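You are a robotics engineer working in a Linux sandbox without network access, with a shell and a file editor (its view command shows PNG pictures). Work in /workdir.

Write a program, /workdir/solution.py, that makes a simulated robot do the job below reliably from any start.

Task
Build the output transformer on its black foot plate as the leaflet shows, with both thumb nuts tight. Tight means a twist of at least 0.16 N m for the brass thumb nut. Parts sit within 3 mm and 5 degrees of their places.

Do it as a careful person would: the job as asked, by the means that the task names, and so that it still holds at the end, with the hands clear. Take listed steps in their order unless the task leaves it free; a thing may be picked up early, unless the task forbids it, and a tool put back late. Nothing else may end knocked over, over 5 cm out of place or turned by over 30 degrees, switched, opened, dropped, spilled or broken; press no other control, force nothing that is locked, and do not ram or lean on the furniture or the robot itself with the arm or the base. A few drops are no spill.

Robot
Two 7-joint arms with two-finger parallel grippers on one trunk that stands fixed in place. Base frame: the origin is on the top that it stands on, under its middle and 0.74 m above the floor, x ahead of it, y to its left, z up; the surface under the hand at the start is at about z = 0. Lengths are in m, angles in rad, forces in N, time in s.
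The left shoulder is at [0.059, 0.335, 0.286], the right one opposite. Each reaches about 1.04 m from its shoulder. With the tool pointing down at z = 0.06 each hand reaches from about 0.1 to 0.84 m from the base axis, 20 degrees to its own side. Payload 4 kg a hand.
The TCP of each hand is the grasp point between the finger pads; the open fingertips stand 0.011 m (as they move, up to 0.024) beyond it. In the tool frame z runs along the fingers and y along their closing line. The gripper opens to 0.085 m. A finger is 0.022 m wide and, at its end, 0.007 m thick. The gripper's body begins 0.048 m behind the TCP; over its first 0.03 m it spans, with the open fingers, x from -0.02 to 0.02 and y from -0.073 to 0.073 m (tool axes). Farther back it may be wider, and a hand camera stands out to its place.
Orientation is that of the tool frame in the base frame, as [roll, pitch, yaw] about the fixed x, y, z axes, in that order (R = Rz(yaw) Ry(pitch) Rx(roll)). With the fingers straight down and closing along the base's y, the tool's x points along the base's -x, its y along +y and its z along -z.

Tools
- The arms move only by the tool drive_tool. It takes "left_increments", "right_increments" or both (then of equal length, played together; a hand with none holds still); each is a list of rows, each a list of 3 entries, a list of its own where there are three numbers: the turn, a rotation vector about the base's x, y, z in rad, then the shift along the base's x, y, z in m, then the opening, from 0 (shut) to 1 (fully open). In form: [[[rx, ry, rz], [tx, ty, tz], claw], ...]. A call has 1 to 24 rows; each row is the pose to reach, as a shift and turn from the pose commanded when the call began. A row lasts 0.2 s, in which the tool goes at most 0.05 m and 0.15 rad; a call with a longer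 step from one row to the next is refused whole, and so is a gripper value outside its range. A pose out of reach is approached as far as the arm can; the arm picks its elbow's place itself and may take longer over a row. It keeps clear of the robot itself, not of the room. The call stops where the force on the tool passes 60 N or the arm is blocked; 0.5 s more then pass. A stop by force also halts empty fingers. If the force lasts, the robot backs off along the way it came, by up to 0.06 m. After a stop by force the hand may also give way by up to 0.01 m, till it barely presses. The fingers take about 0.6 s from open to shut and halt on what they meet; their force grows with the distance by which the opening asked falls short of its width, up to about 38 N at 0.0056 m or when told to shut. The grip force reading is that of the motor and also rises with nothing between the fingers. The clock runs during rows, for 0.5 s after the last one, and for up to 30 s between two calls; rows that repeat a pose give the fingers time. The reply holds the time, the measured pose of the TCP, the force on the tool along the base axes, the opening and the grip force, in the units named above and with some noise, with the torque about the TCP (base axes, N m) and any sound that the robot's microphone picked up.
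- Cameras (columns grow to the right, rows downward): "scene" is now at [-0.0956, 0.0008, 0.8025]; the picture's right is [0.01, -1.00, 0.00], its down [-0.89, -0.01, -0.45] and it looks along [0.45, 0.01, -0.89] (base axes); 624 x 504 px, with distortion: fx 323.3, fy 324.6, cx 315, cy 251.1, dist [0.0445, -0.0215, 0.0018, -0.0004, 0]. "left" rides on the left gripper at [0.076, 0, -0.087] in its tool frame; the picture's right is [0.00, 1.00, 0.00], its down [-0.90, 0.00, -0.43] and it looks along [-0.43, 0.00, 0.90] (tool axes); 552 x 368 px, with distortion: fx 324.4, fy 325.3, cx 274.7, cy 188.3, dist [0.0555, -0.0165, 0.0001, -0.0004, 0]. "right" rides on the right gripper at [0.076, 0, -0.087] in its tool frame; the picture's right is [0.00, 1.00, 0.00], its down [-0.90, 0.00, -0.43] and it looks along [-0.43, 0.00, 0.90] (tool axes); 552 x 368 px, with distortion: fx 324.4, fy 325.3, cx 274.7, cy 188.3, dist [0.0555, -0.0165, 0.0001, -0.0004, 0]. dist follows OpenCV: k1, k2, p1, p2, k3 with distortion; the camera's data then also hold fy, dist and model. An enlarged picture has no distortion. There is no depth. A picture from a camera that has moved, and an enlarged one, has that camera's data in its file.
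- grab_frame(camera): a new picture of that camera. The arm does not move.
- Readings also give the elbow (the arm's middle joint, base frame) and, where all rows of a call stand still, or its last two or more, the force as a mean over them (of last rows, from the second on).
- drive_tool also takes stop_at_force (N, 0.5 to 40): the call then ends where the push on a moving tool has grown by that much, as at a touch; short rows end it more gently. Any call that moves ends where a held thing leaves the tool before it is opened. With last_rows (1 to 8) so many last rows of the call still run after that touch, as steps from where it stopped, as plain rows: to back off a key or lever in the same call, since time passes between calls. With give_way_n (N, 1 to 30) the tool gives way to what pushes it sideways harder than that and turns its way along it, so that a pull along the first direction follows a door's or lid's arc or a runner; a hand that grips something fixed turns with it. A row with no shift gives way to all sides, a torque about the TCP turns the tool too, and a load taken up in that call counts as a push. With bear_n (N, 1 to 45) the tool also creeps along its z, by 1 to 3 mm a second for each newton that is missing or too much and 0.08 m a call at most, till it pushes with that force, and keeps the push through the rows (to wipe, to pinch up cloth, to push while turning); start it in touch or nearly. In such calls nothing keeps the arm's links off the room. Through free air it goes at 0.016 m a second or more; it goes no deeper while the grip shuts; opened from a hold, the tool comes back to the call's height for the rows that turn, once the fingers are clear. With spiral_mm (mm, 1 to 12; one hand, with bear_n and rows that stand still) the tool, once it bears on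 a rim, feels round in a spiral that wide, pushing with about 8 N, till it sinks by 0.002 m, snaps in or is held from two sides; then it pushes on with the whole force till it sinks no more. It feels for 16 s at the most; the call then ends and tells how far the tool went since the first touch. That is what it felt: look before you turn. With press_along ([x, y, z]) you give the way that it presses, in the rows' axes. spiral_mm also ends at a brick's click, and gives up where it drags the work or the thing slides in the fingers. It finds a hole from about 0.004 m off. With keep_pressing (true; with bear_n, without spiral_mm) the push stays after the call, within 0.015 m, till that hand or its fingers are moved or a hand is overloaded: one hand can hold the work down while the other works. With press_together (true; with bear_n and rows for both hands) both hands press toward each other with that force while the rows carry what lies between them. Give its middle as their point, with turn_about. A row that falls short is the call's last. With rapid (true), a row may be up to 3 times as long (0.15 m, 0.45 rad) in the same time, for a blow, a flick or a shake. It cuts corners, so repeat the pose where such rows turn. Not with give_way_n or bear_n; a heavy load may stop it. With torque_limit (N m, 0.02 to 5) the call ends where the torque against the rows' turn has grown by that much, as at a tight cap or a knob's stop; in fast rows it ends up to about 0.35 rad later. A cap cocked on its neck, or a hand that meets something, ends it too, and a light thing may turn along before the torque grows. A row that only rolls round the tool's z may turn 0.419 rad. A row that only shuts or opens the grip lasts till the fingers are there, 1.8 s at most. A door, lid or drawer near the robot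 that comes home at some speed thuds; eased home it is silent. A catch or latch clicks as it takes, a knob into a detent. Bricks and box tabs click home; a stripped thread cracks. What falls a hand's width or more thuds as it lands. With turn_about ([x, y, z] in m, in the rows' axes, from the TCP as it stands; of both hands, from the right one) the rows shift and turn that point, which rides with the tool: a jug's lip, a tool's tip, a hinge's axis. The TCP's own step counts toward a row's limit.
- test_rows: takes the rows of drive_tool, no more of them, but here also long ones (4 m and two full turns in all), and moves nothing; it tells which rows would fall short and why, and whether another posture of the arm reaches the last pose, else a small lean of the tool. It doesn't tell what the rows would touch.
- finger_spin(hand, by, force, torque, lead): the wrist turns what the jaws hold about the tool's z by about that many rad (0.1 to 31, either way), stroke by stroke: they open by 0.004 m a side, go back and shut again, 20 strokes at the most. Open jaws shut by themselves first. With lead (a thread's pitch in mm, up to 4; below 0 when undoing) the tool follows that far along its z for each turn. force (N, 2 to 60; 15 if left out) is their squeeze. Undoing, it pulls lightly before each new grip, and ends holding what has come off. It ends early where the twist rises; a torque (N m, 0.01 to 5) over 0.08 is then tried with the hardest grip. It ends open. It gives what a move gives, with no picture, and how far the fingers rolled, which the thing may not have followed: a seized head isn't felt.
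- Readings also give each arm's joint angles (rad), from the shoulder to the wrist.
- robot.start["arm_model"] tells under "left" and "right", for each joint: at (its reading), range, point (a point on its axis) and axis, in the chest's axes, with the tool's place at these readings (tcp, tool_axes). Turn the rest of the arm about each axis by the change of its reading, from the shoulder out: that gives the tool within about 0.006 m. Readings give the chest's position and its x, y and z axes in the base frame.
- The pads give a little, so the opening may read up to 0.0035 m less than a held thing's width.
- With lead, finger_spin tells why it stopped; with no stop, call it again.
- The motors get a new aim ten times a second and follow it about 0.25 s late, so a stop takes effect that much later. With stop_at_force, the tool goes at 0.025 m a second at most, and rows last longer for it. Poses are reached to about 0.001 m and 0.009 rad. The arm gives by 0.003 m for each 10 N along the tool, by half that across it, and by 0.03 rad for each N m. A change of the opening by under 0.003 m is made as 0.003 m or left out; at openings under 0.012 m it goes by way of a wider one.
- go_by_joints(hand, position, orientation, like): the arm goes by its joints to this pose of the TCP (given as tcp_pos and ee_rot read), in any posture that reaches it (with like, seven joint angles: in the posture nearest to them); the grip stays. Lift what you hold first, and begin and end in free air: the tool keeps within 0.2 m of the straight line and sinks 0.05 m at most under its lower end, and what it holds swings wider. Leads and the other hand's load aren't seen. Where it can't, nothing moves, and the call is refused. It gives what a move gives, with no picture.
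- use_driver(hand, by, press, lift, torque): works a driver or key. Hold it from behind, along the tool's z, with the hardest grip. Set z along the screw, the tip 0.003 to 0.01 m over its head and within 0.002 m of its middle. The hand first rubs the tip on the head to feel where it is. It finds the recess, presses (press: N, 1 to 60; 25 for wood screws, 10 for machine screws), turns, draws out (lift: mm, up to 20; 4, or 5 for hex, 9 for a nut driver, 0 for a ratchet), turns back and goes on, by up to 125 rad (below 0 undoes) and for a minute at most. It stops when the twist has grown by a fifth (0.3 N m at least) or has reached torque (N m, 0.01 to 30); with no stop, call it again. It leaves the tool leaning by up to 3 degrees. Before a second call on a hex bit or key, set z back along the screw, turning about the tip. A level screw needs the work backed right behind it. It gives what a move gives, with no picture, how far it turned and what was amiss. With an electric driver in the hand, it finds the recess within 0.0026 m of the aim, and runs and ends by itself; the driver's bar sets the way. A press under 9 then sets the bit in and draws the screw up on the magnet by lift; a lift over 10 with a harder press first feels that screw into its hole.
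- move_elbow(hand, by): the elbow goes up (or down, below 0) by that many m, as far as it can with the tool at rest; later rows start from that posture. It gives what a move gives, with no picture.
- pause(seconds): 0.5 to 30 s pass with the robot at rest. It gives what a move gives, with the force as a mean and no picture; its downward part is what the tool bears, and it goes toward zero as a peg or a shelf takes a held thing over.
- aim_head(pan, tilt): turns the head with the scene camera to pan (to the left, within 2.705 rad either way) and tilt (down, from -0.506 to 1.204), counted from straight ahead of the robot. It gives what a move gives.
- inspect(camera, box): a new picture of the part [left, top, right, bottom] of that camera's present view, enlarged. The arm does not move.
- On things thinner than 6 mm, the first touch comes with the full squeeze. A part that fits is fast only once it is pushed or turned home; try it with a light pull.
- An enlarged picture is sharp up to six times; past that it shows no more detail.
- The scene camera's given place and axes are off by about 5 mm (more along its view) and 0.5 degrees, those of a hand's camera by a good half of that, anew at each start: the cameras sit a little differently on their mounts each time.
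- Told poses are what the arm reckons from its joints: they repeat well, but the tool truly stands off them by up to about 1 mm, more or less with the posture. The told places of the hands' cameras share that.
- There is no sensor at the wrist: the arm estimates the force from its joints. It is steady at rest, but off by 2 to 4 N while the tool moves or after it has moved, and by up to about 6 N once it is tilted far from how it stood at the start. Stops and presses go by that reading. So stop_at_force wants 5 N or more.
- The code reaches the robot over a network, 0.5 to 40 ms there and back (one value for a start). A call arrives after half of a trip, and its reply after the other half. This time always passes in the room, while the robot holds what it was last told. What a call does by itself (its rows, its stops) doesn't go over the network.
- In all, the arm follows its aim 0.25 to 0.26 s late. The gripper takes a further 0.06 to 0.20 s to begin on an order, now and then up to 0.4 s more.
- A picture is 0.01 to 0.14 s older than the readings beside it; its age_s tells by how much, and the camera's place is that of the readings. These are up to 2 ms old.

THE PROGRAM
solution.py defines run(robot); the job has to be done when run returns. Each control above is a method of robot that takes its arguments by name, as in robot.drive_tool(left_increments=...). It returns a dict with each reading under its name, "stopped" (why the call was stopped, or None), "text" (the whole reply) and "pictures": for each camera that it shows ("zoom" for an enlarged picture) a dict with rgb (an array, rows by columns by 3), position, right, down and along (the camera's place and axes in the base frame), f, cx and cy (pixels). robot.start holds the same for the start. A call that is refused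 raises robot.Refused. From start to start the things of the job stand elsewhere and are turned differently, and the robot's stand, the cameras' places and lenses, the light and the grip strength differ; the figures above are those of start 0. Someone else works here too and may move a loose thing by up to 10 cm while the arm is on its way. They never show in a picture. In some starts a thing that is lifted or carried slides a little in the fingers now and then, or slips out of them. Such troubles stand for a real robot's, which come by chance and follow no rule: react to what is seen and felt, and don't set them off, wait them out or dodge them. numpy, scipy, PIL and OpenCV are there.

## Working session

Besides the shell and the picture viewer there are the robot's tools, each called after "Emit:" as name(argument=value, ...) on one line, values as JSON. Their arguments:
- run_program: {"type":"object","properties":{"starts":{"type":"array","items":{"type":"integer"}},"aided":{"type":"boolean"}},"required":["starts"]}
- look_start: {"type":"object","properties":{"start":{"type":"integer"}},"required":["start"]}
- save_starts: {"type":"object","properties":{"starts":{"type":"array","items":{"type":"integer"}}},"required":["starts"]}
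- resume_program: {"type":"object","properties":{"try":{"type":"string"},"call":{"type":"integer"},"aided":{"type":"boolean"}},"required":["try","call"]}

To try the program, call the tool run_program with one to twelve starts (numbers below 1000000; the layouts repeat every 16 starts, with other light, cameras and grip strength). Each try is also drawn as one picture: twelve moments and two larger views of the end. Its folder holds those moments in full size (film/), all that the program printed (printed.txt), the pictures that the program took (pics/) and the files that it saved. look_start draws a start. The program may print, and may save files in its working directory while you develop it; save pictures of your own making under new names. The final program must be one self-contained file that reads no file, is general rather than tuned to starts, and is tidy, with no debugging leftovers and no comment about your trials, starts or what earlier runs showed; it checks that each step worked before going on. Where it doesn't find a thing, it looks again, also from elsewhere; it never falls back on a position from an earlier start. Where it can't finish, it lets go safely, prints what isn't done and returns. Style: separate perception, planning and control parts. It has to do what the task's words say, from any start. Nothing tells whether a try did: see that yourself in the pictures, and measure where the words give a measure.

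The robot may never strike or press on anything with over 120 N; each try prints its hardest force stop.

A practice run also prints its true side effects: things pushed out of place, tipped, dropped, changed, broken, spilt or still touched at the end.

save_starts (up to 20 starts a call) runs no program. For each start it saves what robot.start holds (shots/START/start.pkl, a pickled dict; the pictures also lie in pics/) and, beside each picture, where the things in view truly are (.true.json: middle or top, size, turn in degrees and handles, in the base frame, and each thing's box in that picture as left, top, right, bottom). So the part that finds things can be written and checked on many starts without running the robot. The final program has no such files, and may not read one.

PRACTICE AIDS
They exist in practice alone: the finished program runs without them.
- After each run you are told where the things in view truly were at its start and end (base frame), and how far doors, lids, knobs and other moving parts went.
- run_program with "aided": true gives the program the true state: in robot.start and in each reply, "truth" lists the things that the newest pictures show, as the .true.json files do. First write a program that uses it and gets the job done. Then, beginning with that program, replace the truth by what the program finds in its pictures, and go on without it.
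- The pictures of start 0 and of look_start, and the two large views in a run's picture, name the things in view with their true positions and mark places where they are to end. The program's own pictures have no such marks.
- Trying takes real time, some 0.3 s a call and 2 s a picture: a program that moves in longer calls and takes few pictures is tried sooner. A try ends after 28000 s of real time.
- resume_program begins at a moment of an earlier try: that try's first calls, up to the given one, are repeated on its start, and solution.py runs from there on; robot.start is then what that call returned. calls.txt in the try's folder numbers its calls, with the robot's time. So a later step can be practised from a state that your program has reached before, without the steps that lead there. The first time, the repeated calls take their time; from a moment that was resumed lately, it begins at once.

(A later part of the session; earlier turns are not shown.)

```bash
cd /workdir; cat src/50_arm.py src/55_pilot.py
```

```text
# ======================================================================================
# Control: the robot's arms and cameras
# ======================================================================================

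ROW_TIME, MOST_ROWS = 0.2, 24
LONGEST_SWING = np.array([1.1, 1.5, 1.5, 1.5, 1.5, 1.5, 2.6])


class Setback(Exception):
    """Something went wrong that another attempt may put right."""


class Link:
    """The robot and its latest readings."""

    def __init__(self, robot):
        self.robot, self.readings = robot, robot.start

    def call(self, name, **arguments):
        try:
            reply = getattr(self.robot, name)(**arguments)
        except self.robot.Refused as refusal:
            raise Setback(f"{name} was refused: {refusal}") from refusal
        if "left_tcp_pos" in reply:
            self.readings = reply
        return reply

    def enlarge(self, camera, wide, points, margin):
        """A picture of that part of a camera's wide view which holds the points."""
        pixels = wide.project(points)
        middle = (pixels.min(axis=0) + pixels.max(axis=0)) / 2
        extent = np.ptp(pixels, axis=0) + 2 * margin * wide.scale(points.mean(axis=0))
        half = np.clip((extent / wide.size).max(), 1 / 6, 1) * wide.size / 2
        middle = np.clip(middle, half, wide.size - half)
        box = np.round(np.r_[middle - half, middle + half]).astype(int).tolist()
        return self.call("inspect", camera=camera, box=box)["pictures"]["zoom"]


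class Arm:
    """One arm with its hand and camera."""

    def __init__(self, link, side):
        self.link, self.side = link, side
        start = link.robot.start
        self.chain = Chain(start["arm_model"][side], pose(start["chest position"], np.array(start["chest axes"]).T))
        self.correction, self.offset = np.eye(4), np.zeros(3)  # of its camera on the mount, and of its told positions
        self.wide = View(start["pictures"][side])
        self.mount = inverse(self.tool) @ self.wide.camera
        self.claw, self.load, self.load_width, self.parked = 1.0, None, 0.0, False
        self.parking = np.array([0.1 * self.chain.axes[0, 2], -0.2, 0, 1.45, 0, 1.2, 0])
        tool, points, _ = self.chain.forward(self.parking)
        self.parked_points = np.vstack([np.linspace(a, b, 6) for a, b in
                                        itertools.pairwise([points[1], points[3], points[5], tool[:3, 3]])])

    def reading(self, name):
        return self.link.readings[f"{self.side}_{name}"]

    @property
    def tool(self):
        return pose(self.reading("tcp_pos") + self.offset, Rotation.from_euler("xyz", self.reading("ee_rot")).as_matrix())

    @property
    def joints(self):
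        return np.array(self.reading("joint angles"))

    @property
    def opening(self):
        return self.reading("grip_width")

    @property
    def lost_load(self):
        return self.load is not None and self.opening < self.load_width - 5 * MM

    def drive(self, steps, **options):
        """Play steps (shift and turn from where the call begins); returns why it stopped, if it did."""
        rows = [[step[3:].tolist(), step[:3].tolist(), self.claw] for step in steps]
        self.parked = False
        return self.link.call("drive_tool", **{f"{self.side}_increments": rows}, **options)["stopped"]

    def glide(self, target, speed=0.16, **options):
        """Go in a straight line, easing in and out; returns why it stopped short, if it did."""
        step = difference(target, self.tool)
        count = max(1, math.ceil(max(norm(step[:3]) / speed, norm(step[3:]) / 0.4) / ROW_TIME))
        paces = np.ones(count) if options or count < 3 else np.r_[0.5, np.ones(count - 1), 0.5]
        shares, count = np.r_[0, np.cumsum(paces)] / paces.sum(), len(paces)
        for first in range(0, count, MOST_ROWS):
            stopped = self.drive([step * (s - shares[first]) for s in shares[first + 1:first + 1 + MOST_ROWS]], **options)
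            if stopped:
                return stopped
        return None

    def move(self, target, speed=0.16):
        """Glide through free air."""
        for _ in range(2):
            stopped = self.glide(target, speed)
            if stopped:
                raise Setback(f"the {self.side} arm stopped short: {stopped}")
            if norm(difference(target, self.tool)[:3]) < 4 * MM:
                return
        raise Setback(f"the {self.side} arm doesn't reach its goal")

    def swing_to(self, joints, tool=None, halvings=2):
        """Go by the joints, in stages where the way is long or is refused in one go."""
        T = self.chain.forward(joints)[0] if tool is None else shifted(tool, -self.offset)
        self.parked = False
        if (np.abs(joints - self.joints) < LONGEST_SWING).all():
            try:
                stopped = self.link.call("go_by_joints", hand=self.side, position=T[:3, 3].tolist(), like=joints.tolist(),
                                         orientation=Rotation.from_matrix(T[:3, :3]).as_euler("xyz").tolist())["stopped"]
            except Setback:
                if not halvings:
                    raise
                halvings -= 1
            else:
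                if stopped:
                    raise Setback(f"the {self.side} arm stopped short: {stopped}")
                return
        self.swing_to((self.joints + joints) / 2, None, halvings)
        self.swing_to(joints, tool, halvings)

    def set_jaws(self, opening):
        self.claw = min(1.0, opening / FULL_OPENING)
        self.drive([np.zeros(6)])

    def look(self, points, margin, blockers):
        """An enlarged view of the points, with the fingers among what may hide them."""
        tool = self.tool
        self.wide.camera = tool @ self.mount @ self.correction
        picture = self.link.enlarge(self.side, self.wide, np.atleast_2d(points), margin)
        view = View(picture, self.correction, [*blockers, (fingers(max(0.0, self.opening - PAD_GIVE)), tool)])
        view.camera = shifted(view.camera, self.offset)
        return view


# ======================================================================================
# Control: getting about and looking around
# ======================================================================================

class Pilot:
    """Takes the hands about the bench, one at a time, without touching anything."""

    def __init__(self, robot):
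        self.link = Link(robot)
        self.arms = [Arm(self.link, side) for side in ("left", "right")]
        self.world = World([arm.chain.shoulder for arm in self.arms])
        self.planner = Planner(self.world, self.arms)

    def unfold(self):
        for arm in self.arms:
            arm.move(shifted(arm.tool, [-0.04, 0, max(0.0, 0.38 - arm.tool[2, 3])]))
        self.park_both()

    def rise(self, arm):
        high = aloft(arm.tool, arm.opening, arm.load)
        if high[2, 3] > arm.tool[2, 3] + 2 * MM:
            arm.move(high)

    def park(self, arm):
        if not arm.parked:
            self.rise(arm)
            joints = np.r_[arm.parking[:6], np.clip(arm.joints[6], -2.8, 2.8)]
            if arm.tool[2, 3] < 0.3:
                raised = self.planner.raised(arm, arm.joints, 0.32 - arm.tool[2, 3], 0.1)
                if raised is not None and not self.planner.sweep_clear(arm, arm.joints, joints):
                    arm.swing_to(raised)
            arm.swing_to(joints)
            arm.parked = True

    def park_both(self):
        for arm in self.arms:
            self.park(arm)

    def travel(self, arm, tool):
        """Take the tool to a pose at travelling height, with the other arm out of the way."""
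        self.park(self.arms[1 - self.arms.index(arm)])
        self.rise(arm)
        path = self.planner.route(arm, tool)
        if path is None and not arm.parked:
            self.park(arm)
            path = self.planner.route(arm, tool)
        if path is None:
            raise Setback("there is no clear way")
        for joints in path[:-1]:
            arm.swing_to(joints)
        arm.swing_to(path[-1], tool)

    def approach(self, arm, tool):
        """Take the tool to a pose: straight if that is near, else by way of the travelling height."""
        step = difference(tool, arm.tool)
        if (norm(step[:3]) > 0.16 or norm(step[3:]) > 0.12 or abs(arm.joints[2]) > 0.3
                or not self.planner.line_clear(pose(arm.tool[:3, 3], tool[:3, :3]), tool, arm.opening, load=arm.load)):
            self.travel(arm, aloft(tool, arm.opening, arm.load))
        if norm(difference(tool, arm.tool)[:3]) > 2.5 * MM:
            arm.move(tool)

    def go_to_see(self, point, distance):
        """Bring a hand's camera over a point, with the jaws open; returns that arm, or None if neither can."""
        for arm in sorted(self.arms, key=lambda arm: norm(arm.chain.shoulder - point)):
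            tool = self.planner.vantage(arm, point, distance, np.arange(0, 6.2, math.pi / 6), (-0.5, -0.25, 0, 0.25, 0.5))
            if tool is not None and self.planner.route(arm, tool) is not None:
                self.travel(arm, tool)
                arm.set_jaws(FULL_OPENING)
                return arm
        return None

    def look(self, arm, points, margin, besides=None):
        """A hand camera's view of the points, in which everything known but one thing counts as in the way."""
        load = [(arm.load.shape, arm.tool @ arm.load.T)] if arm.load else []
        return arm.look(points, margin, self.world.blockers(besides) + load)

    def look_from_both_sides(self, arm, tool, groups, margin, besides):
        """Views of groups of points on the foot plate, from either side of a tool's line of approach."""
        views = []
        for k, points in enumerate(groups):
            points = apply(self.world.foot.T, points)
            for side in SIDES[::1 - 2 * k]:
                sight = tool[:3, :3] @ unit([-0.22, 0.24 * side, 1])
                eye, middle = apply(tool, arm.mount[:3, 3]), points.mean(axis=0)
                self.approach(arm, self.planner.towards(arm, tool, middle + sight * (eye[2] - middle[2]) / sight[2] - eye))
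                views.append(self.look(arm, points, margin, besides))
        return views


QUICK_SEARCH, LAST_SEARCH = ((0, SURE), (1, 0.82)), ((2, LIKELY),)  # thoroughness and least merit


class Scout:
    """Finds the bench and the parts on it, with the head's camera and with those of the hands."""

    def __init__(self, pilot):
        self.pilot, self.link, self.world = pilot, pilot.link, pilot.world
        self.correction, self.decoys = np.eye(4), []

    def head_view(self):
        return View(self.link.call("grab_frame", camera="scene")["pictures"]["scene"], self.correction)

    def find_bench(self):
        """Find the kit board, the leaflets and the foot plate, and learn how each camera truly sits."""
        world = self.world
        for pan, tilt in ((0.1, 1.1), (0.5, 1.05), (-0.3, 1.05), (0.1, 0.9), (0.3, 1.2)):
            self.link.call("aim_head", pan=pan, tilt=tilt)
            board = find_board(self.head_view())
            if board is None:
                continue
            self.link.call("aim_head", pan=0.5 * math.atan2(board[1, 3], 0.4), tilt=min(tilt + 0.05, 1.2))
            wide = self.furnish(board)
            close = self.link.enlarge("scene", wide, apply(board @ FOOT_POCKET, FOOT.corners), 0.03)
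            foot = find_foot(View(close, self.correction), board @ FOOT_POCKET, 0.025)
            if foot is not None and world.leaflets:
                break
        else:
            raise Setback("the kit board with its foot plate and leaflet isn't seen")
        world.foot = Thing(FOOT, on_table(foot.T))
        world.built.append(world.foot)
        left, right = (self.calibrate_hand(arm) for arm in self.pilot.arms)
        world.foot.T = nudged(left, difference(right, left) / 2)
        for arm, T in zip(self.pilot.arms, (left, right)):
            arm.offset = difference(world.foot.T, T)[:3]
        self.pilot.park_both()
        self.furnish(world.foot.T @ inverse(FOOT_POCKET))

    def align_head(self, views, board, finest):
        """Set the head's camera right by views of the board, given its place."""
        shift = board @ inverse(refine(BOARD, board, views, BENCH, 5 * finest, finest).T)
        for view in views:
            view.camera = shift @ view.camera
        self.correction = inverse(views[0].told) @ views[0].camera

    def furnish(self, board):
        """Note the board's place and that of the furniture round it; returns the head's view."""
        wide = self.head_view()
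        self.align_head([wide], board, 3 * MM)
        self.world.furnish(board, find_leaflets(wide, board) or [leaflet.T for leaflet in self.world.leaflets])
        return wide

    def calibrate_hand(self, arm):
        """Learn how a hand's camera truly sits; returns the foot plate's pose as that arm reckons it."""
        foot, sightings = self.world.foot, []
        middle = apply(foot.T, EZ * 0.05)
        outward = math.atan2(*(middle - arm.chain.shoulder)[1::-1])
        for yaw, lean, distance in ((1.1, 0, 0.3), (2.0, 0.25, 0.26), (3.1, -0.2, 0.28), (4.2, 0.1, 0.25), (5.1, -0.1, 0.3),
                                    (3.7, 0, 0.32), (2.6, 0, 0.24), (1.5, -0.15, 0.28)):
            tool = self.pilot.planner.vantage(arm, middle, distance, outward + yaw + np.array([0, -0.3, 0.3]), [lean])
            if tool is not None and len(sightings) < 5:
                self.pilot.travel(arm, tool)
                view = self.pilot.look(arm, apply(foot.T, FOOT.corners), 0.008, foot)
                fit = find_foot(view, foot.T, 0.02)
                if fit is not None:
                    sightings.append((view, fit))
        if len(sightings) < 3:
            raise Setback(f"the {arm.side} camera doesn't make out the foot plate")
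        arm.correction, T = calibrate(sightings)
        for view, _ in sightings:
            view.camera = view.told @ arm.correction
        arm.correction, foot.T = calibrate([(view, refine(FOOT, T, [view], BENCH, 1.5 * MM, 0.5 * MM))
                                            for view, _ in sightings])
        return foot.T

    def from_head(self, tiles):
        """Enlarged views of tiles of the bench, each with its windows, taken with both arms drawn back."""
        self.pilot.park_both()
        wide = self.head_view()
        views = [View(self.link.enlarge("scene", wide, tile.corners, 0.05), self.correction) for tile in tiles]
        self.align_head(views, self.world.board.T, 1.2 * MM)
        return [(view, tile.split(3, 2)) for view, tile in zip(views, tiles)]

    def from_hand(self, tile):
        """The same of one tile, from whichever hand can get over it."""
        arm = self.pilot.go_to_see(tile.middle, 0.38)
        return [(self.pilot.look(arm, quarter.corners, 0.05), quarter.split(2, 2)) for quarter in tile.split(2, 2)] if arm else []

    def sight(self, arm, part, earlier, may_be_hidden=False):
        """Look at a loose part and correct its pose; returns the views that agree on where it is now, if any."""
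        view = self.pilot.look(arm, apply(part.T, part.shape.corners), 0.012 if earlier else 0.02, part)
        if may_be_hidden and share_shown(part.shape, part.T, view) < 0.4:
            return [*earlier, view]
        fit = follow(part.kind, part.T, [view], self.world)
        if fit is None or (fit.merit < LIKELY and not (earlier and norm(fit.T[:3, 3] - part.T[:3, 3]) < 4 * MM)):
            return []
        both = follow(part.kind, fit.T, [view, *earlier], self.world, 0.004, 0) if earlier else None
        if both is not None and both.quality > fit.quality - 0.15:
            part.T = both.T
            return [view, *earlier]
        part.T = fit.T
        return [view]

    def pin_down(self, part):
        """Measure a loose part's pose from two sides; if it isn't there, it is forgotten. Returns whether it is."""
        arm, views, part.doubtful = self.pilot.go_to_see(part.T[:3, 3], 0.24), [], False
        if arm is None:
            return True
        for tool in [self.pilot.planner.aside(arm, arm.tool, 2.5 * k) for k in range(5)]:
            self.pilot.approach(arm, tool)
            views = self.sight(arm, part, views) or views
            if len(views) > 1:
                return True
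        self.forget(part)
        return False

    def forget(self, part):
        self.world.loose.remove(part)
        self.world.last_seen[part.kind] = part.T[:3, 3]
        self.decoys.append(part)

    def pick(self, sights, stages, decoys):
        """Pick parts out of views in stages of thoroughness, and take a close look at the doubtful ones."""
        for thoroughness, least in stages:
            pick_out(sights, self.world, thoroughness, least, decoys)
            for part in [part for part in self.world.loose if part.doubtful]:
                self.pin_down(part)

    def search(self, wanted, likeliest):
        """Search ever more widely and thoroughly, from some likeliest points outward, for as long as wanted() holds."""
        world = self.world
        middle = world.board.T @ pose([0, -0.075, 0])
        tiles = Patch(middle, (0.45, 0.345)).split(3, 3)
        sights = self.from_head(tiles)
        forget_moved([view for view, _ in sights], world)
        self.pick(sights, QUICK_SEARCH, self.decoys)
        for tile in sorted(tiles, key=lambda tile: min(norm(tile.middle - point) for point in likeliest)):
            if wanted():
                close = self.from_hand(tile)
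                self.pick(close, QUICK_SEARCH, [])
                sights += close
        if wanted():
            self.pick(sights, LAST_SEARCH, self.decoys)

    def find_all(self):
        """Look for every part; what the head doesn't see is likeliest to lie behind an arm."""
        self.search(self.world.missing, [base.T[:3, 3] * [3, 1.4, 0] for base in self.world.bases])

    def find(self, kind, point):
        """The loose part of a kind that lies nearest to a point."""
        def parts():
            return [part for part in self.world.loose if part.kind is kind]

        if not parts():
            self.search(lambda: not parts(), [self.world.last_seen.get(kind, point)])
        if not parts():
            raise Setback(f"no {kind.name} is seen")
        return min(parts(), key=lambda part: len(part.failed_grips) + norm(part.T[:3, 3] - point))
```

```bash
cd /workdir; for f in runs/0{2[1-9],3}*/log.txt; do awk -v f=$f '/STEP/{s=$0} /!! SETBACK/{print f, s, "|", substr($0,1,110)}' $f; done | sed 's/runs\///; s/\/log.txt//' | grep -E "left the tool|slipped|seen in the hand" | cut -c1-150; echo; for f in runs/03[1-3]*/log.txt; do awk -v f=$f '/STEP/{s=$0} /!! SETBACK/{print f, s, "|", substr($0,1,110)}' $f; done | sed 's/runs\///; s/\/log.txt//' | grep -vE "left the tool|slipped|seen in the hand" | cut -c1-170
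```

```text
031_start0  443.4 STEP 4 yellow coil 273 |  461.4 !! SETBACK the left arm stopped short: stopped in row 5 (left hand): the held thing left the tool; t
031_start0  587.9 STEP 7 core bar 400 |  605.9 !! SETBACK the right arm stopped short: stopped in row 4 (right hand): the held thing left the tool; th
031_start6  423.9 STEP 2 red coil 209 |  447.4 !! SETBACK the right arm stopped short: stopped (right hand): the held thing left the tool; the command
031_start6  605.9 STEP 6 red coil 366 |  634.5 !! SETBACK the right arm stopped short: stopped in row 5 (right hand): the held thing left the tool; th
033_start20  190.1 STEP 2 red coil 124 |  204.2 !! SETBACK the right arm stopped short: stopped in row 5 (right hand): the held thing left the tool; t
033_start22  746.9 STEP 13 thumb nut 542 |  762.7 !! SETBACK the right arm stopped short: stopped in row 1 (right hand): the held thing left the tool;
033_start23  387.8 STEP 2 red coil 227 |  410.8 !! SETBACK the right arm stopped short: stopped in row 4 (right hand): the held thing left the tool; t
033_start23  411.5 STEP 2 red coil 242 |  432.2 !! SETBACK the left arm stopped short: stopped (left hand): the held thing left the tool; the commande

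031_start3  558.8 STEP 9 spacer 411 |  598.4 !! SETBACK the spacer doesn't go home
031_start6  334.6 STEP 0 core 124 |  365.4 !! SETBACK the core doesn't go home
032_start24  463.4 STEP 7 core bar 326 |  544.6 !! SETBACK the core bar isn't where it was seen
032_start24  546.6 STEP 7 core bar 356 |  619.0 !! SETBACK the jaws didn't close on the core bar
032_start24  830.2 STEP 10 spacer 538 |  869.3 !! SETBACK the jaws didn't close on the spacer
032_start24  872.1 STEP 10 spacer 550 |  889.1 !! SETBACK the spacer isn't where it was seen
032_start25  386.8 STEP 7 core bar 304 |  424.5 !! SETBACK the core bar doesn't sit right
032_start25  909.3 STEP 14 fasten 637 | 1116.4 !! SETBACK the right arm stopped short: None
032_start28  409.4 STEP 6 red coil 290 |  446.9 !! SETBACK the jaws didn't close on the red coil
032_start28  449.4 STEP 6 red coil 304 |  465.3 !! SETBACK the red coil isn't where it was seen
033_start19  217.1 STEP 2 red coil 140 |  233.8 !! SETBACK the fingers met something over the red coil
033_start19  409.9 STEP 6 red coil 308 |  429.6 !! SETBACK the red coil isn't where it was seen
033_start23  433.0 STEP 2 red coil 257 |  567.8 !! SETBACK the red coil can't be pinned down
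033_start26  382.4 STEP 6 red coil 291 |  404.1 !! SETBACK the fingers met something over the red coil
033_start26  406.7 STEP 6 red coil 304 |  421.2 !! SETBACK the red coil isn't where it was seen
```

```bash
cd /workdir; cat src/20_models.py src/35_world.py
```

```text
# ======================================================================================
# Models of the kit, the bench and the hand (slabs and depths in mm)
# ======================================================================================

STUD_X = 58
STUD_TOP = 118
PINS_X = range(-35, 36, 14)
PITCH = 1.0 * MM
BOARD_TOP = 9

# The foot plate's frame lies on the table under its middle, x along the line of the studs.
FOOT = Shape(
    [Slab(150, 70, 9, 15)]
    + [Slab(94.8, 5, 15, 20, y=s * 14.9) for s in SIDES] + [Slab(5, 24.8, 15, 20, x=s * 44.9) for s in SIDES]
    + [Slab(126, 13, 9, 15, y=s * 41.5, outlined=False) for s in SIDES]
    + [Slab(13, 46, 9, 15, x=s * 81.5, outlined=False) for s in SIDES]
    + [cylinder(11, 15, 20, x=s * STUD_X, outlined=False) for s in SIDES]
    + [cylinder(5.85, 20, STUD_TOP - 2, x=s * STUD_X, rims=()) for s in SIDES]
    + [cylinder(3.9, STUD_TOP - 2, STUD_TOP, x=s * STUD_X, rims=(1,)) for s in SIDES], step=2.5)

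# The kit board's frame lies on the table under its middle, x to the right and y away from the robot.
BOARD = Shape([Slab(620, 280, 0, BOARD_TOP)], step=8)
BOARD_BULK = Shape([Slab(619, 279, 0, BOARD_TOP - 1.5, outlined=False)], step=100)
FOOT_POCKET = pose([0, -60 * MM, 0])
BEYOND_MAT = Shape([Slab(76, 76, 0, 20, x=-415, y=-110), cylinder(36, 0, 66, x=-415, y=-110),
                    Slab(600, 1200, 0, 135, x=-785), Slab(270, 1200, 0, 45, x=520)], step=20)
WALL = Shape([Slab(400, 3000, 0, 2000, x=860, outlined=False)], step=500)

LEAFLET = Shape([Slab(420, 297, -2, 0, y=148.5), Slab(420, 20, -16, -2, y=10, outlined=False)], step=10)
LEAFLET_LEAN, LEAFLET_FOOT = 1.035, 13 * MM
TABLE = Shape([Slab(3000, 3000, -100, 0, outlined=False)], step=500)
MAST_FOOT = Shape([Slab(140, 52, 0, 110, x=2), cylinder(104, 0, 20)], step=10)
MAST = Shape([*MAST_FOOT.solids, Slab(70, 50, 110, 650, x=-10)], step=10)
ARM_FOOT = Shape([cylinder(94, 0, 290)], step=10)
ARM_BASE = Shape([*ARM_FOOT.solids, cylinder(130, 220, 350)], step=10)

UPRIGHT, ON_END, ON_SIDE, INVERTED = np.eye(3), rot(EY * math.pi / 2), rot(EX * math.pi / 2), rot(EX * math.pi)

# Colours as log(red / green), log(green / blue) and how far they may stray with the light.
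GREY, RED, YELLOW, BROWN = (0.03, 0.1, 0.27), (0.95, 0.15, 0.45), (0.25, 1.1, 0.5), (0.55, 0.5, 0.25)


class Kind:
    """A sort of part. Its frame lies in its middle, x along its length and z up as it is built in.

    closings: the axes along which the jaws can close on it
    depths:   the most and the least that the fingertips may reach past its middle
    rests:    the ways it can lie, each with the number of quarter turns that then stand it upright
    lean:     how far the tool may lean while it is built in
    clarity:  the share of its edges that a good picture shows
    """

    def __init__(self, name, colour, shape, closings, depths, rests,
                 lean=0.3, two_faced=True, turned=False, clarity=0.9):
        self.name, self.colour, self.shape, self.closings, self.rests = name, colour, shape, closings, rests
        self.depths = np.linspace(*depths, min(7, 1 + round((depths[0] - depths[1]) / 1.5))) * MM
        self.lean, self.turned, self.clarity = lean, turned, clarity
        self.size = shape.high - shape.low
        spins = [rot(EZ * a) for a in np.radians(np.arange(0, 360, 15 if turned else 180))]
        faces = [UPRIGHT, INVERTED] if two_faced else [UPRIGHT]
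        self.symmetries = [pose(rotation=spin @ face) for face in faces for spin in spins]

    def turns_left(self, T):
        """How many quarter turns a part that lies like this is from upright."""
        ups = np.array([S[:3, :3].T @ T[2, :3] for S in self.symmetries])
        return max(self.rests, key=lambda rest: (ups @ rest[0][2]).max())[1]

    def nearest(self, T, other):
        """Of the poses that look the same as T, the one most like another."""
        alike = max((T @ S for S in self.symmetries), key=lambda P: np.trace(P[:3, :3].T @ other[:3, :3]))
        return pose(T[:3, 3], swing(other[:3, 2], alike[:3, 2]) @ other[:3, :3]) if self.turned else alike

    def squared(self, rotation, normal=EZ):
        """The nearest orientation in which it lies flat against a surface with that normal."""
        up = normal @ rotation
        axis = np.eye(3)[np.abs(up).argmax()]
        if self.turned and not axis[2]:
            axis = unit(up * [1, 1, 0])
        return swing(rotation @ axis * np.sign(axis @ up), normal) @ rotation

    def height(self, rotation):
        """How high its middle lies over a level surface."""
        return float(-(self.shape.skin @ rotation[2]).min())


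BOBBIN = Shape([Slab(54, 48, 4, 5.5, 5), Slab(52, 46, -4, 4, 5, outlined=False), Slab(54, 48, -5.5, -4, 5)],
               [Slab(29.2, 25.2, -5.5, 5.5)])
STUD_HOLES = [cylinder(6.9, -2, 2, x=s * STUD_X) for s in SIDES]

CORE = Kind("core", GREY,
            Shape([Slab(84, 24, -28, -14), Slab(28, 24, -14, 28)] + [Slab(14, 24, -14, 28, x=s * 35) for s in SIDES]),
            (EY, EZ), (4, -14), [(UPRIGHT, 0), (ON_END, 1), (ON_SIDE, 2), (INVERTED, 2)], two_faced=False)
WASHER = Kind("washer", GREY, Shape([Slab(54, 48, -1, 1, 5)], [Slab(29.2, 25.2, -1, 1)]),
              (EY, EX), (5, -0.6), [(UPRIGHT, 0)], clarity=0.84)
RED_COIL, YELLOW_COIL = (Kind(name, colour, BOBBIN, (EY, EX), (4, -2), [(UPRIGHT, 0), (ON_END, 1), (ON_SIDE, 1)], clarity=0.75)
                         for name, colour in (("red coil", RED), ("yellow coil", YELLOW)))
BAR = Kind("core bar", GREY, Shape([Slab(84, 24, -7, 7)]), (EY, EZ), (5, -4), [(UPRIGHT, 0), (ON_END, 1), (ON_SIDE, 2)])
CLAMP = Kind("clamp", GREY,
             Shape([Slab(140, 34, -2, 2, 3)] + [Slab(80, 3.5, -8, -2, y=s * 15, outlined=False) for s in SIDES], STUD_HOLES, 2.5),
             (EY,), (6.5, 2), [(UPRIGHT, 0)], two_faced=False, clarity=0.85)
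SPACER = Kind("spacer", GREY, Shape([cylinder(14, -8, 8)], [cylinder(6.8, -8, 8)], 1.0),
              (EY,), (6, -1.5), [(UPRIGHT, 0), (ON_SIDE, 1)], turned=True)
TERMINAL = Kind("terminal board", BROWN,
                Shape([Slab(140, 36, -2, 2, 3)] + [cylinder(5, 2, 8, x=x, outlined=False) for x in PINS_X], STUD_HOLES, 2.5),
                (EY,), (7.5, 0.4), [(UPRIGHT, 0)], two_faced=False)
NUT = Kind("thumb nut", YELLOW, Shape([cylinder(23.2, -3, 7), cylinder(12, -7, -3)], [cylinder(6.5, -7, 7)], 1.2, 0.45),
           (EY,), (6, -1.5), [(UPRIGHT, 0), (ON_SIDE, 1), (INVERTED, 2)],
           lean=0.05, two_faced=False, turned=True, clarity=0.8)
SPIN_DEPTHS = np.array([-1, -2.5]) * MM  # for turning a nut, with the fingertips clear of the terminal pins

# The wooden stands on the kit board: what each is for, its shape and its place.
STANDS = ([(WASHER, Shape([Slab(50, 34, BOARD_TOP, 23)]), pose([0.262, y, 0])) for y in (-0.085, 0, 0.085)]
          + [(kind, Shape([Slab(90, 18, BOARD_TOP, 23)]), pose([x, 0.075, 0])) for kind, x in ((CLAMP, -0.09), (TERMINAL, 0.09))])


class Step:
    """A step of the leaflet: the part, its middle over the foot plate, and the top of what it is slid on to."""

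    def __init__(self, kind, height, guide_top, x=0):
        self.kind = kind
        self.seat = pose([x * MM, 0, height * MM])
        self.travel = max(0.0, (guide_top - height) * MM - kind.shape.low[2]) if guide_top else 0.0
        self.tolerance = np.array([1.6, 1.0, 3, 50, 50, 25] if kind is BAR else [2.4, 2.4, 3, 70, 70, 70]) / 1000

    @property
    def landmarks(self):
        """Groups of points to look at when aiming, in the foot plate's frame."""
        if self.kind in (SPACER, NUT):
            return [self.seat[:3, 3] * EX + grid([0], [0], [STUD_TOP - 20, STUD_TOP]) * MM]
        if self.kind in (CLAMP, TERMINAL):
            return [grid([s * STUD_X], [0], [STUD_TOP - 20, STUD_TOP]) * MM for s in SIDES]
        if self.kind is CORE:
            return [grid([-STUD_X, STUD_X], [-25, 25], [15, 20]) * MM]
        if self.kind is BAR:
            return [grid([-STUD_X, STUD_X], [-15, 15], [60, STUD_TOP]) * MM]
        return [grid([-42, 42], [-12, 12], [50, 71]) * MM]

    def admits(self, seat, T):
        """Whether a part at the pose T counts as being in its seat."""
        off = inverse(seat) @ self.kind.nearest(T, seat)
        return bool((np.abs(difference(off, np.eye(4))) < self.tolerance).all())


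STEPS = [Step(CORE, 43, 20),
         Step(WASHER, 30.1, 71), Step(RED_COIL, 36.9, 71),
         Step(WASHER, 43.5, 71), Step(YELLOW_COIL, 50.2, 71),
         Step(WASHER, 56.8, 71), Step(RED_COIL, 63.5, 71),
         Step(BAR, 78, None), Step(CLAMP, 87, STUD_TOP),
         *(Step(SPACER, 97, STUD_TOP, s * STUD_X) for s in SIDES),
         Step(TERMINAL, 107, STUD_TOP),
         *(Step(NUT, 116, STUD_TOP, s * STUD_X) for s in SIDES)]

FULL_OPENING = 0.085
PAD_WIDTH = 22 * MM
PAD_GIVE = 2 * MM  # a held part's edges that sink into the pads can't be seen
PALM = Shape([Slab(40, 146, -95, -47), cylinder(76, -140, -93), Slab(24, 40, -122, -79, x=-42),
              Slab(37, 32, -116, -79, x=80), Slab(125, 90, -175, -138, 20, x=18)], step=6)


def fingertip(opening):
    """How far the fingertips stand beyond the TCP: they swing on an arc as they close."""
    return (24.6 - 55 * (1 - math.sqrt(1 - ((opening / MM / 2 - 4.5) / 57.15) ** 2))) * MM


@functools.cache
def _fingers(opening_mm):
    half, tip = opening_mm / 2, fingertip(opening_mm * MM) / MM
    slabs = [Slab(PAD_WIDTH / MM, 7, tip - 37.5, tip, y=s * (half + 3.5)) for s in SIDES]
    slabs += [Slab(15, 6, tip - 38, tip - 6, y=s * (half + 10)) for s in SIDES]
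    slabs += [Slab(36, 32, -47, tip - 37.5, y=s * (half + 16)) for s in SIDES]
    return Shape(slabs, step=3)


def fingers(opening):
    return _fingers(round(min(opening, FULL_OPENING) / MM))


# ======================================================================================
# Perception: where the parts are
# ======================================================================================

LOOSE = spread(0.01, 0.006, 0.15, 0.2)
KNOWN = spread(2 * MM, 1.5 * MM, 0.003, 0.01)
HELD = np.array([2.5 * MM, 1.2 * MM, 2.5 * MM, 0.015, 0.1, 0.015])
CERTAIN, SURE, LIKELY, POSSIBLE = 0.97, 0.88, 0.72, 0.55  # grades of merit


class Thing:
    """Something with a place, and the room to be left round it."""

    def __init__(self, shape, T, margin=0.0):
        self.shape, self.T, self.margin = shape, T, margin


class Part(Thing):
    def __init__(self, kind, T, doubtful=False):
        super().__init__(kind.shape, T, 1.5 * MM)
        self.kind, self.doubtful, self.failed_grips = kind, doubtful, []


class World:
    """What has been seen of the bench. The foot plate comes first among the things that are built."""

    def __init__(self, shoulders):
        self.table, self.mast = Thing(TABLE, pose()), Thing(MAST, pose(), 0.015)
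        self.bases = [Thing(ARM_BASE, pose(shoulder * [1, 1, 0]), 0.015) for shoulder in shoulders]
        self.board = self.foot = self.clutter = None
        self.surfaces, self.furniture = [self.table], [self.mast]
        self.leaflets, self.stands, self.loose, self.built = [], [], [], []
        self.last_seen = {}  # for each kind, where a part of it was seen last before it went missing

    def furnish(self, board, leaflets):
        self.board, self.clutter = Thing(BOARD, board), Thing(BEYOND_MAT, board)
        self.surfaces = [self.table, self.board]
        self.stands = [Thing(shape, board @ T) for _, shape, T in STANDS]
        self.leaflets = [Thing(LEAFLET, T, 4 * MM) for T in leaflets]
        self.furniture = [self.mast, self.clutter, Thing(WALL, board, 0.02), *self.leaflets]

    def things(self, besides=None):
        everything = self.surfaces + self.furniture + self.bases + self.stands + self.built + self.loose
        return [thing for thing in everything if thing is not besides]

    def blockers(self, besides=None):
        """The shapes that can hide something from a camera."""
        movable = [(thing.shape, thing.T) for thing in self.built + self.loose + self.leaflets if thing is not besides]
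        return movable + [(BOARD_BULK, self.board.T), (MAST_FOOT, self.mast.T)] + [(ARM_FOOT, base.T) for base in self.bases]

    def missing(self):
        """How many parts of each kind are neither built in nor known to lie anywhere."""
        known = collections.Counter(part.kind for part in self.built[1:] + self.loose)
        return collections.Counter(step.kind for step in STEPS) - known

    def beyond_board(self, points):
        """How far points lie beyond the board's rim; negative on the board."""
        return BOARD.solids[0].side_distance(apply(inverse(self.board.T), points))

    def outward(self, point):
        """The way off the board across the rim that is nearest to a point."""
        local = apply(inverse(self.board.T), point)
        axis = int((np.abs(local[:2]) - BOARD.high[:2]).argmax())
        return self.board.T[:3, axis] * math.copysign(1, local[axis])

    def ground(self, point):
        """The height of the board or the table under a point."""
        return BOARD_TOP * MM if self.beyond_board(point) < 0 else 0.0

    def sunk(self, points):
        """How deep the deepest of the points lies in the table or the board; negative if all are above them."""
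        return float(((self.beyond_board(points) < -1 * MM) * BOARD_TOP * MM - points[:, 2]).max())

    def gap(self, kind, points):
        """How far the points of a part are from the nearest thing of another kind that could bear them."""
        bearers = self.surfaces + self.stands + self.built + [part for part in self.loose if part.kind is not kind]
        return min(thing.shape.distance(apply(inverse(thing.T), points)).min() for thing in bearers)

    def floor(self, point):
        """The height of the uppermost fixed surface under a point."""
        tops = [thing.T[2, 3] + solid.centre[2] + solid.half[2] * thing.T[2, 2] for thing in self.stands + self.built
                for solid in thing.shape.solids if solid.side_distance(apply(inverse(thing.T), point)) < 0]
        return max(tops, default=self.ground(point))

    def rest(self, kind, R, point):
        """The pose of a part that lies over a point. On a stand, the clamp's lips hang down beside it."""
        floor = self.floor(point)
        if kind is CLAMP and R[2, 2] > 0.9 and floor > self.ground(point):
            return pose([*point[:2], floor + CLAMP.shape.high[2]], R)
        return lying(kind, R, point, floor)


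@functools.cache
def attitudes(kind, thoroughness):
    """Orientations to look for: 0 upright, 1 every way in which the part can lie level, 2 any way at all."""
    rests = [rest for rest, _ in kind.rests[:None if thoroughness else 1]]
    step = np.clip(4.5 * MM / kind.shape.reach, 0.06, 0.3) * (1.5 if thoroughness == 2 else 1)
    if thoroughness == 2:
        ups = unit(grid(*[[-1, -0.4, 0, 0.4, 1]] * 3))
        rests = [swing(up + 1e-6 * EX, EZ) for up in ups if norm(up) > 0.5 and (up[2] > 0 or len(kind.rests) > 1)]
    found = []
    for rest in rests:
        alike = np.array([rest @ S[:3, :3] for S in kind.symmetries])
        if all((alike[:, 2] @ other[2]).max() < 0.95 for other, _ in found):
            period = 2 * math.pi / (np.abs(alike[:, 2] - rest[2]).max(axis=1) < 0.01).sum()
            found.append((rest, np.arange(0, period, step) if period > 1 else [0.0]))
    return [rot(EZ * spin) @ rest for rest, spins in found for spin in spins]


def lying(kind, R, point, floor):
    return pose([*point[:2], floor + kind.height(R)], R)


def level_poses(kind, point, world):
    return [world.rest(kind, R, point) for R in attitudes(kind, 1)]


def slanting_poses(kind, point, world):
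    """Ways in which a part with its middle over that point can lie with one side up on the board's rim."""
    beyond, outward = world.beyond_board(point), world.outward(point)
    poses = []
    for R in attitudes(kind, 1):
        reach = float((kind.shape.skin @ R.T @ outward).max())
        if -0.012 < beyond < reach + 0.012:
            for run in (1.8 * reach, 1.1 * reach):
                slope = math.asin(min(BOARD_TOP * MM / run, 0.8))
                poses.append(lying(kind, rot(np.cross(EZ, outward) * slope) @ R, point, 0))
    return poses


def share_shown(shape, T, view):
    """The share of a shape's edges that are within the picture and not behind anything known."""
    return len(outline(view, shape, T)[0]) / max(1, len(outline(view, shape, T, use_blockers=False)[0]))


def share_marked(shape, T, points, view):
    """The share of some points of a shape at which the picture shows an edge though the shape has none."""
    pixels, scale = view.project(points), view.scale(T[:3, 3])
    edges, k = outline(view, shape, T, use_blockers=False)[1], max(1, round(0.6 * MM * scale))
    plain = np.linalg.norm(pixels[:, None] - edges, axis=2).min(axis=1, initial=np.inf) > max(2 * MM * scale, 3)
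    x, y = np.round(pixels[plain & view.frames(pixels, k + 1)]).astype(int).T
    image = view.smoothed(max(0.8, 0.3 * MM * scale))
    slope = np.hypot((image[y, x + k] - image[y, x - k]).mean(axis=1), (image[y + k, x] - image[y - k, x]).mean(axis=1))
    return (slope > 20).sum() / max(len(slope), 30)


def merit(kind, fit, view):
    """About 1 for a right fit; less where few edges bear it out, little of the part shows or its faces look wrong."""
    points = apply(fit.T, kind.shape.inside)
    shown = points[~view.blocked(points)]
    colours = view.colours(shown)
    colours = colours[~glaring(colours)]
    off_colour = np.median(stray(colours, kind.colour)) - 1 if len(colours) > 0.1 * len(points) else 0.0
    marked = 0.0 if kind.turned else share_marked(kind.shape, fit.T, shown[:200], view) - 0.12
    support = fit.quality / kind.clarity * min(1.0, share_shown(kind.shape, fit.T, view) / 0.6)
    return support - 0.5 * max(0.0, off_colour) - max(0.0, marked)


def settled(kind, fit, views, world):
    """The fit again with the part resting on the bench, and level if the pictures allow that."""
    view, up, R = views[0], fit.T[2, :3], kind.squared(fit.T[:3, :3])
    sunk = world.sunk(apply(fit.T, kind.shape.skin))
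    options = [(fit.T[:3, :3], fit.T[2, 3] + sunk, 0.15)] if sunk > 1 * MM or len(views) == 1 else []
    if angle_between(R[2], up) < 0.05 + 1.5 * MM / kind.shape.reach + 0.3 * (len(views) == 1):
        options = [(R, world.rest(kind, R, fit.T[:3, 3])[2, 3], 0.003), (R, fit.T[2, 3], 0.003)][:1 + (sunk < 0)] + options
    for R, height, tip in options:
        if abs(height - fit.T[2, 3]) < 0.03 * view.depth(fit.T[:3, 3]):
            start = pose(view.on_plane(view.project(fit.T[:3, 3]), height), R)
            again = refine(kind.shape, start, views, spread(5 * MM, 0.6 * MM, tip, 0.1), 1.5 * MM)
            if again.quality > fit.quality - (0.12 if sunk > 2 * MM else 0.05):
                again.T[2, 3] = height if tip < 0.01 else again.T[2, 3]
                return again
    return fit


def follow(kind, T, views, world, reach=0.015, thoroughness=2):
    """Find a part near a pose; the newest picture comes first. None if it isn't there."""
    point, cell = T[:3, 3], np.clip(kind.shape.reach / 25, 0.7 * MM, 1.5 * MM)
    stages = [lambda: [nudged(T, np.r_[0, 0, 0, EZ * a]) for a in (0, -0.1, 0.1)],
              lambda: level_poses(kind, point, world),
              lambda: slanting_poses(kind, point, world),
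              lambda: [pose(point, R) for R in attitudes(kind, 2)]]

    def worth(fit):
        skin = apply(fit.T, kind.shape.skin)
        amiss = max(world.sunk(skin), world.gap(kind, skin) - 0.01) / views[0].depth(point)
        return merit(kind, fit, views[0]) - 8 * max(0.0, amiss - 0.02)

    best, to_beat = None, POSSIBLE
    for stage in stages[:4 if kind.turned else (1, 3, 4)[thoroughness]]:
        fit = max(candidates(kind.shape, stage(), views, LOOSE, reach, cell, 7, colour=kind.colour), key=worth, default=None)
        if fit is not None and worth(fit) > to_beat:
            best, to_beat = fit, worth(fit) + 0.03
        if to_beat > CERTAIN and not kind.turned:
            break
    if best is not None:
        best = settled(kind, best, views, world)
        best.T, best.merit = kind.nearest(best.T, T), worth(best)
    return best


def find_in_hand(kind, expected, views):
    """Find a held part in pictures reckoned in the tool's frame. It may have slid or swung between the pads."""
    expected = pose(expected[:3, 3], kind.squared(expected[:3, :3], EY))
    best = refine(kind.shape, expected, views, HELD, 2.0 * MM)
    shifts = np.vstack([grid((-2.5, 0, 2.5), [0], (-2.5, 0, 2.5)), grid([0], (-1.2, 1.2), [0])]) * MM
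    others = [refine(kind.shape, shifted(expected, shift), views, HELD, 1.2 * MM) for shift in shifts]
    if max(fit.quality for fit in [best, *others]) < 0.78:
        pivot = pose(EZ * (fingertip(kind.size[1]) - 4 * MM))
        guesses = [shifted(pivot @ turn(EY * a) @ inverse(pivot) @ expected, EZ * z * MM)
                   for a in np.radians(np.arange(-48, 49, 4)) for z in (-3, 0, 3, 6, 10)]
        others += candidates(kind.shape, guesses, views, HELD, 0.012, keep=6)
    return max([best, *others], key=lambda fit: fit.quality + 0.06 * (fit is best) - 10 * norm(difference(fit.T, expected)[:3]))


def find_near_seat(kind, seat, views):
    """Find a part that may have stuck on the way to its seat, or lies askew; None if it isn't there."""
    tips = [np.zeros(3)] + [a * seat[:3, axis] for axis in (0, 1) for a in (-0.4, -0.2, 0.2, 0.4)]
    guesses = [nudged(seat, np.r_[EZ * z * MM, tip + EZ * spin]) for z in range(0, 41, 4) for tip in tips
               for spin in ((0,) if kind.turned else (-0.12, 0, 0.12))]
    fit = locate(kind.shape, guesses, views, LOOSE, 0.02, keep=8, colour=kind.colour)
    return fit if fit is not None and merit(kind, fit, views[0]) > LIKELY else None


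def find_known(shape, T, views):
    """Find something that is within a millimetre or two of a pose. Little of it may show, so steps are short."""
    shifts = np.vstack([np.zeros(3), *(side * np.diag([1.2, 1.2, 2.0]) * MM for side in SIDES)])
    fits = [refine(shape, shifted(T, shift), views, KNOWN, 1.0 * MM) for shift in shifts]
    fits.append(refine(shape, T, views, KNOWN, 2.5 * MM))
    return max(fits, key=lambda fit: fit.quality - 30 * norm(fit.T[:3, 3] - T[:3, 3]))
```

```bash
cd /workdir; cat src/37_survey.py; sed -n '/^def candidates/,$p' src/30_vision.py; cat dev/x1.py dev/res.py dev/ed.py; for r in 031_start0 031_start6 033_start20 033_start22 033_start23; do grep -E "left the tool" runs/$r/log.txt | grep "\[" | cut -c1-90;  grep -A6 "Setback: the .* left the tool" runs/$r/log.txt | grep pick_out | cut -c1-200; grep -m1 "refine #1[0-9] " runs/$r/log.txt | cut -c1-70; done
```

```text
# ======================================================================================
# Perception: searching the bench
# ======================================================================================

BENCH = spread(0.02, 0.02, 0.02, 0.05)


def find_board(view):
    places = grid(np.arange(0.2, 0.56, 0.07), np.arange(-0.35, 0.36, 0.07), np.arange(-0.3, 0.31, 0.05) - math.pi / 2)
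    fit = locate(BOARD, [pose([x, y, 0], rot(EZ * a)) for x, y, a in places], [view],
                 spread(0.02, 0.006, 0.01, 0.05), 0.04, 0.006, 10, 0.003)
    return on_table(fit.T) if fit is not None and fit.quality > 0.5 else None


def find_leaflets(view, board):
    """The leaflets that lean behind the board and beside it."""
    fits = []
    for x in np.arange(-0.75, 0.2, 0.15):
        guesses = [board @ pose([x, 0.16, LEAFLET_FOOT], rot(EZ * a) @ rot(EX * LEAFLET_LEAN))
                   for a in np.arange(-0.3, 0.31, 0.03)]
        fits.append(locate(LEAFLET, guesses, [view], np.array([0.02, 0.02, 0.002, 0.01, 0.01, 0.05]), 0.09, 0.006, 2, 0.003))
    found = []
    for fit in sorted(filter(None, fits), key=lambda fit: -fit.quality):
        if fit.quality > 0.6 and all(norm(fit.T[:3, 3] - T[:3, 3]) > 0.35 for T in found):
            found.append(fit.T)
    return found


def find_foot(view, expected, reach):
    guesses = [nudged(expected, np.r_[EZ * z, EZ * a]) for z in (-0.006, 0, 0.006) for a in (-0.025, 0, 0.025)]
    fit = locate(FOOT, guesses, [view], BENCH, reach, keep=3, finest=0.5 * MM)
    return fit if fit is not None and fit.quality > 0.5 else None


class Patch:
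    """A level rectangle of the bench, given by its frame and half its sides."""

    def __init__(self, T, half):
        self.T, self.half = T, np.array(half)
        self.middle = T[:3, 3]
        self.corners = apply(T, grid(SIDES, SIDES, [0]) * [*half, 0])

    def split(self, columns, rows):
        half = self.half / [columns, rows]
        middles = (2 * grid(range(columns), range(rows)) + 1) * half - self.half
        return [Patch(self.T @ pose([x, y, 0]), half) for x, y in middles]

    def holds(self, point):
        return bool((np.abs(apply(inverse(self.T), point)[:2]) <= self.half).all())


def leads(kind, sights, world, thoroughness):
    """Poses at which a part may lie, each with the view that suggests it: on its stand, then the likeliest first."""
    cell, found = np.clip(kind.shape.reach / 16, 1.2 * MM, 2.5 * MM), []
    stands = [world.board.T @ T for owner, _, T in STANDS if owner is kind]
    for view, windows in sights:
        for window in windows:
            ground = np.mean([world.ground(corner) for corner in window.corners])
            guesses = [lying(kind, R, window.middle, ground) for R in attitudes(kind, thoroughness)]
            scored = search(view, kind.shape, guesses, window.half.max() + 0.008, cell, 3, kind.colour, 0.4 * kind.shape.reach)
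            for T in (T for T in stands if window.holds(T[:3, 3])):
                on_stand = search(view, kind.shape, [world.rest(kind, T[:3, :3], T[:3, 3])], 0.008, cell, 1, kind.colour)
                scored += [(score + 1, P) for score, P in on_stand]
            found += [(score, T, view) for score, T in scored]
    for _, T, view in sorted(found, key=lambda lead: -lead[0]):
        height = world.rest(kind, T[:3, :3], T[:3, 3])[2, 3]
        yield pose(view.on_plane(view.project(T[:3, 3]), height), T[:3, :3]), view


def pick_out(sights, world, thoroughness, least, decoys):
    """Add missing parts of at least that merit to the world, from views given with the windows to search in them."""
    sights = [(view.without(world.blockers()), windows) for view, windows in sights]
    doubtful = []
    for kind in sorted(world.missing(), key=lambda kind: kind.colour is GREY):
        tried = [decoy for decoy in decoys if decoy.kind is kind]
        for T, view in leads(kind, sights, world, thoroughness if kind.turned else min(thoroughness, 1)):
            if not world.missing()[kind] or len(tried) > len(decoys) + (16, 10, 4)[thoroughness]:
                break
            if taken(Part(kind, T), tried + world.loose, 0.5):
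                continue
            tried.append(Part(kind, T))
            fit = follow(kind, T, [view], world, 0.012, thoroughness)
            if fit is not None and fit.merit > least:
                part = Part(kind, fit.T, fit.merit < CERTAIN)
                doubtful.append((fit.merit - 0.2 * taken(part, [world.clutter], 0.5), part))
                if doubtful[-1][0] > CERTAIN and not taken(part, world.built + world.loose):
                    world.loose.append(part)
    for worth, part in sorted(doubtful, key=lambda item: -item[0]):
        if worth > least and world.missing()[part.kind] and not taken(part, world.built + world.loose + world.bases):
            world.loose.append(part)


def taken(part, others, share=0.15):
    """Whether a part would have to lie inside one of the others by that share of its bulk, or in its very place."""
    return any((other.shape.distance(apply(inverse(other.T) @ part.T, part.shape.inside)) < 0).mean() > share
               or (other.shape is part.shape and norm(part.T[:3, 3] - other.T[:3, 3]) < max(part.kind.size[2] / 2, 4 * MM))
               for other in others)


def forget_moved(views, world):
    """Drop those loose parts from the world that the views ought to show and don't."""
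    for part in list(world.loose):
        shown = [view.without(world.blockers(part)) for view in views if view.frames(view.project(part.T[:3, 3]), 20)]
        view = max(shown, key=lambda view: share_shown(part.shape, part.T, view), default=None)
        if view is not None and share_shown(part.shape, part.T, view) > 0.8:
            if follow(part.kind, part.T, [view], world, 0.008, 0) is None:
                world.loose.remove(part)
def candidates(shape, guesses, views, sigma, reach, cell=1.0 * MM, keep=4, finest=0.4 * MM, colour=None):
    """The fits that a search from these guesses in the first view leads to."""
    leads = search(views[0], shape, guesses, reach, cell, keep, colour, 2.5 * cell) if guesses else []
    return [refine(shape, T, views, sigma, 2.5 * cell, finest) for _, T in leads]


def locate(*arguments, **options):
    """The best of the candidates, or None."""
    return max(candidates(*arguments, **options), key=lambda fit: fit.quality, default=None)


def calibrate(sightings):
    """A hand camera's true place on its mount, from fits of the foot plate seen from several sides."""
    slop = np.diag(spread(0.25 * MM, 0.25 * MM, 0.001, 0.001) ** 2)
    whiten = [np.linalg.cholesky(np.linalg.inv(np.linalg.inv(fit.information + np.eye(6)) + slop)).T
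              for _, fit in sightings]
    level = on_table(sightings[0][1].T)

    def misfit(x):
        correction, foot = pose(x[:3], rot(x[3:6])), nudged(level, x[6:])
        errors = [w @ difference(view.told @ correction @ inverse(view.camera) @ fit.T, foot)
                  for w, (view, fit) in zip(whiten, sightings)]
        return np.concatenate(errors + [x[:6] / spread(4 * MM, 7 * MM, 0.008, 0.008),
                                        x[6:] / spread(1, 0.7 * MM, 0.001, 1)])

    x = least_squares(misfit, np.zeros(12), x_scale=MM, loss="soft_l1", f_scale=2).x
    return pose(x[:3], rot(x[3:6])), nudged(level, x[6:])

def twist(f, tag):
    arm, width = f.arm, NUT.size[1]
    tool = f.over(f.seat[:3, 3], f.seated_top + f.gap - NUT.shape.high[2] - NUT.depths[0], width)
    f.pilot.approach(arm, shifted(tool, EZ * 0.014))
    arm.set_jaws(width + 2 * RELEASE)
    arm.glide(tool, 0.02, stop_at_force=TOUCH + 2)
    def roll(a, n=8, **k):
        return arm.drive([np.r_[0, 0, 0, 0, 0, -a * (i + 1) / n] for i in range(n)], **k)
    for shut in (0, 1):
        for lim in (0.1, 0.15, 0.2, 0.25, 0.3, 0.35, 0.4)[:7 if shut else 4]:
            out = []
            for _ in range(6):
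                if shut: arm.set_jaws(0)
                s = roll(0.3, torque_limit=lim)
                out.append((int(bool(s)), round(-difference(arm.tool, tool)[5], 2)))
                if shut: arm.set_jaws(width + 2 * RELEASE)
                arm.glide(tool)
            say('LIM', shut, lim, out)
    arm.move(shifted(arm.tool, EZ * 0.018), 0.05)
def run(robot):
    b = load_state(robot, '/workdir/runs/026_start1/state_14_629.pkl')
    f = b.fastenings[1]
    f.turn(min(3.8, (f.gap - NUT_PLAY) / PITCH), RUNNING_SQUEEZE, RUNNING_TORQUE)
    f.tighten(); f.tighten(); twist(f, 'tight')
RESUME=['/workdir/runs/023_start8/state_7_333.pkl','/workdir/runs/023_start1/state_7_315.pkl']
def sub(p,a,b,n=1):
    p='/workdir/src/'+p if '/' not in p else p
    s=open(p).read(); assert s.count(a)>=1,(p,a); open(p,'w').write(s.replace(a,b) if n==0 else s.replace(a,b,n))
def cut(p,a,b,new):
    "replace from the start of a up to (not including) b"
    p='/workdir/src/'+p if '/' not in p else p
    s=open(p).read(); i=s.index(a); j=s.index(b,i) if b else len(s); open(p,'w').write(s[:i]+new+s[j:])
 461.4      [284] drive_tool l  [280.3 150.1 164.7] F [-0.5, -1.6, -1.6] w 0.0291 q3 -0.03
 605.9      [411] drive_tool r  [164.9 -43.3 139. ] F [0.1, 1.4, 0.3] w 0.0 q3 -0.07 stopp
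 465.0    pick_out (0, 0.88) 9 2.2s [('yellow coil', [282.0, 151.0, 14.0], 0)] missing []
 465.0    pick_out (1, 0.82) 9 0.1s [] missing []
 611.7    pick_out (0, 0.88) 9 3.6s [] missing ['core bar']
 611.7    pick_out (1, 0.82) 9 9.2s [('core bar', [172.0, -47.0, 16.0], 10)] missing []
  33.9    refine #15 q0.70 at [250.17 -56.83  -0.22] moved [-0.09 -0.0
 447.4      [223] go_by_joints r  [277.2 344.1 171.3] F [1.8, -0.4, 0.9] w 0.0 q3 -0.04 st
 634.5      [389] drive_tool r  [273.8 347.7 166.8] F [0.4, -0.1, 1.1] w 0.0371 q3 -0.02 s
 640.7    pick_out (0, 0.88) 9 2.0s [('red coil', [272.0, 347.0, 15.0], 0)] missing []
 640.7    pick_out (1, 0.82) 9 0.1s [] missing []
  31.2    refine #15 q0.67 at [299.01  95.09   0.24] moved [ 0.1   0.1
 204.2      [134] drive_tool r  [266.4 343.8 167.1] F [1.4, -0.8, 0.9] w 0.0 q3 -0.04 stop
  39.1    refine #15 q0.74 at [300.72 195.32  -0.6 ] moved [ 0.13  0.1
 762.7      [554] drive_tool r  [492.2 -73.6  65. ] F [-1.4, 1.4, -0.9] w 0.0 q3 -0.03 sto
 768.6    pick_out (0, 0.88) 9 1.2s [('thumb nut', [495.0, -72.0, 16.0], 0)] missing []
 768.6    pick_out (1, 0.82) 9 0.1s [] missing []
  27.6    refine #15 q0.61 at [300.28  93.94   0.34] moved [-0.25  0.0
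 410.8      [241] drive_tool r  [298.3 177.9 167. ] F [-1.2, 0.1, -0.7] w 0.0136 q3 0.05 s
 432.2      [256] go_by_joints l  [325.9 319.5 171. ] F [1.7, 0.9, 0.8] w 0.0 q3 -0.08 sto
 435.8    pick_out (0, 0.88) 9 5.0s [('red coil', [341.0, 335.0, 14.0], 0), ('red coil', [317.0, 170.0, 18.0], 7)] missing []
 435.8    pick_out (1, 0.82) 9 0.4s [] missing []
  40.5    refine #15 q0.68 at [250.26 144.08  -0.63] moved [ 0.19  0. 
```

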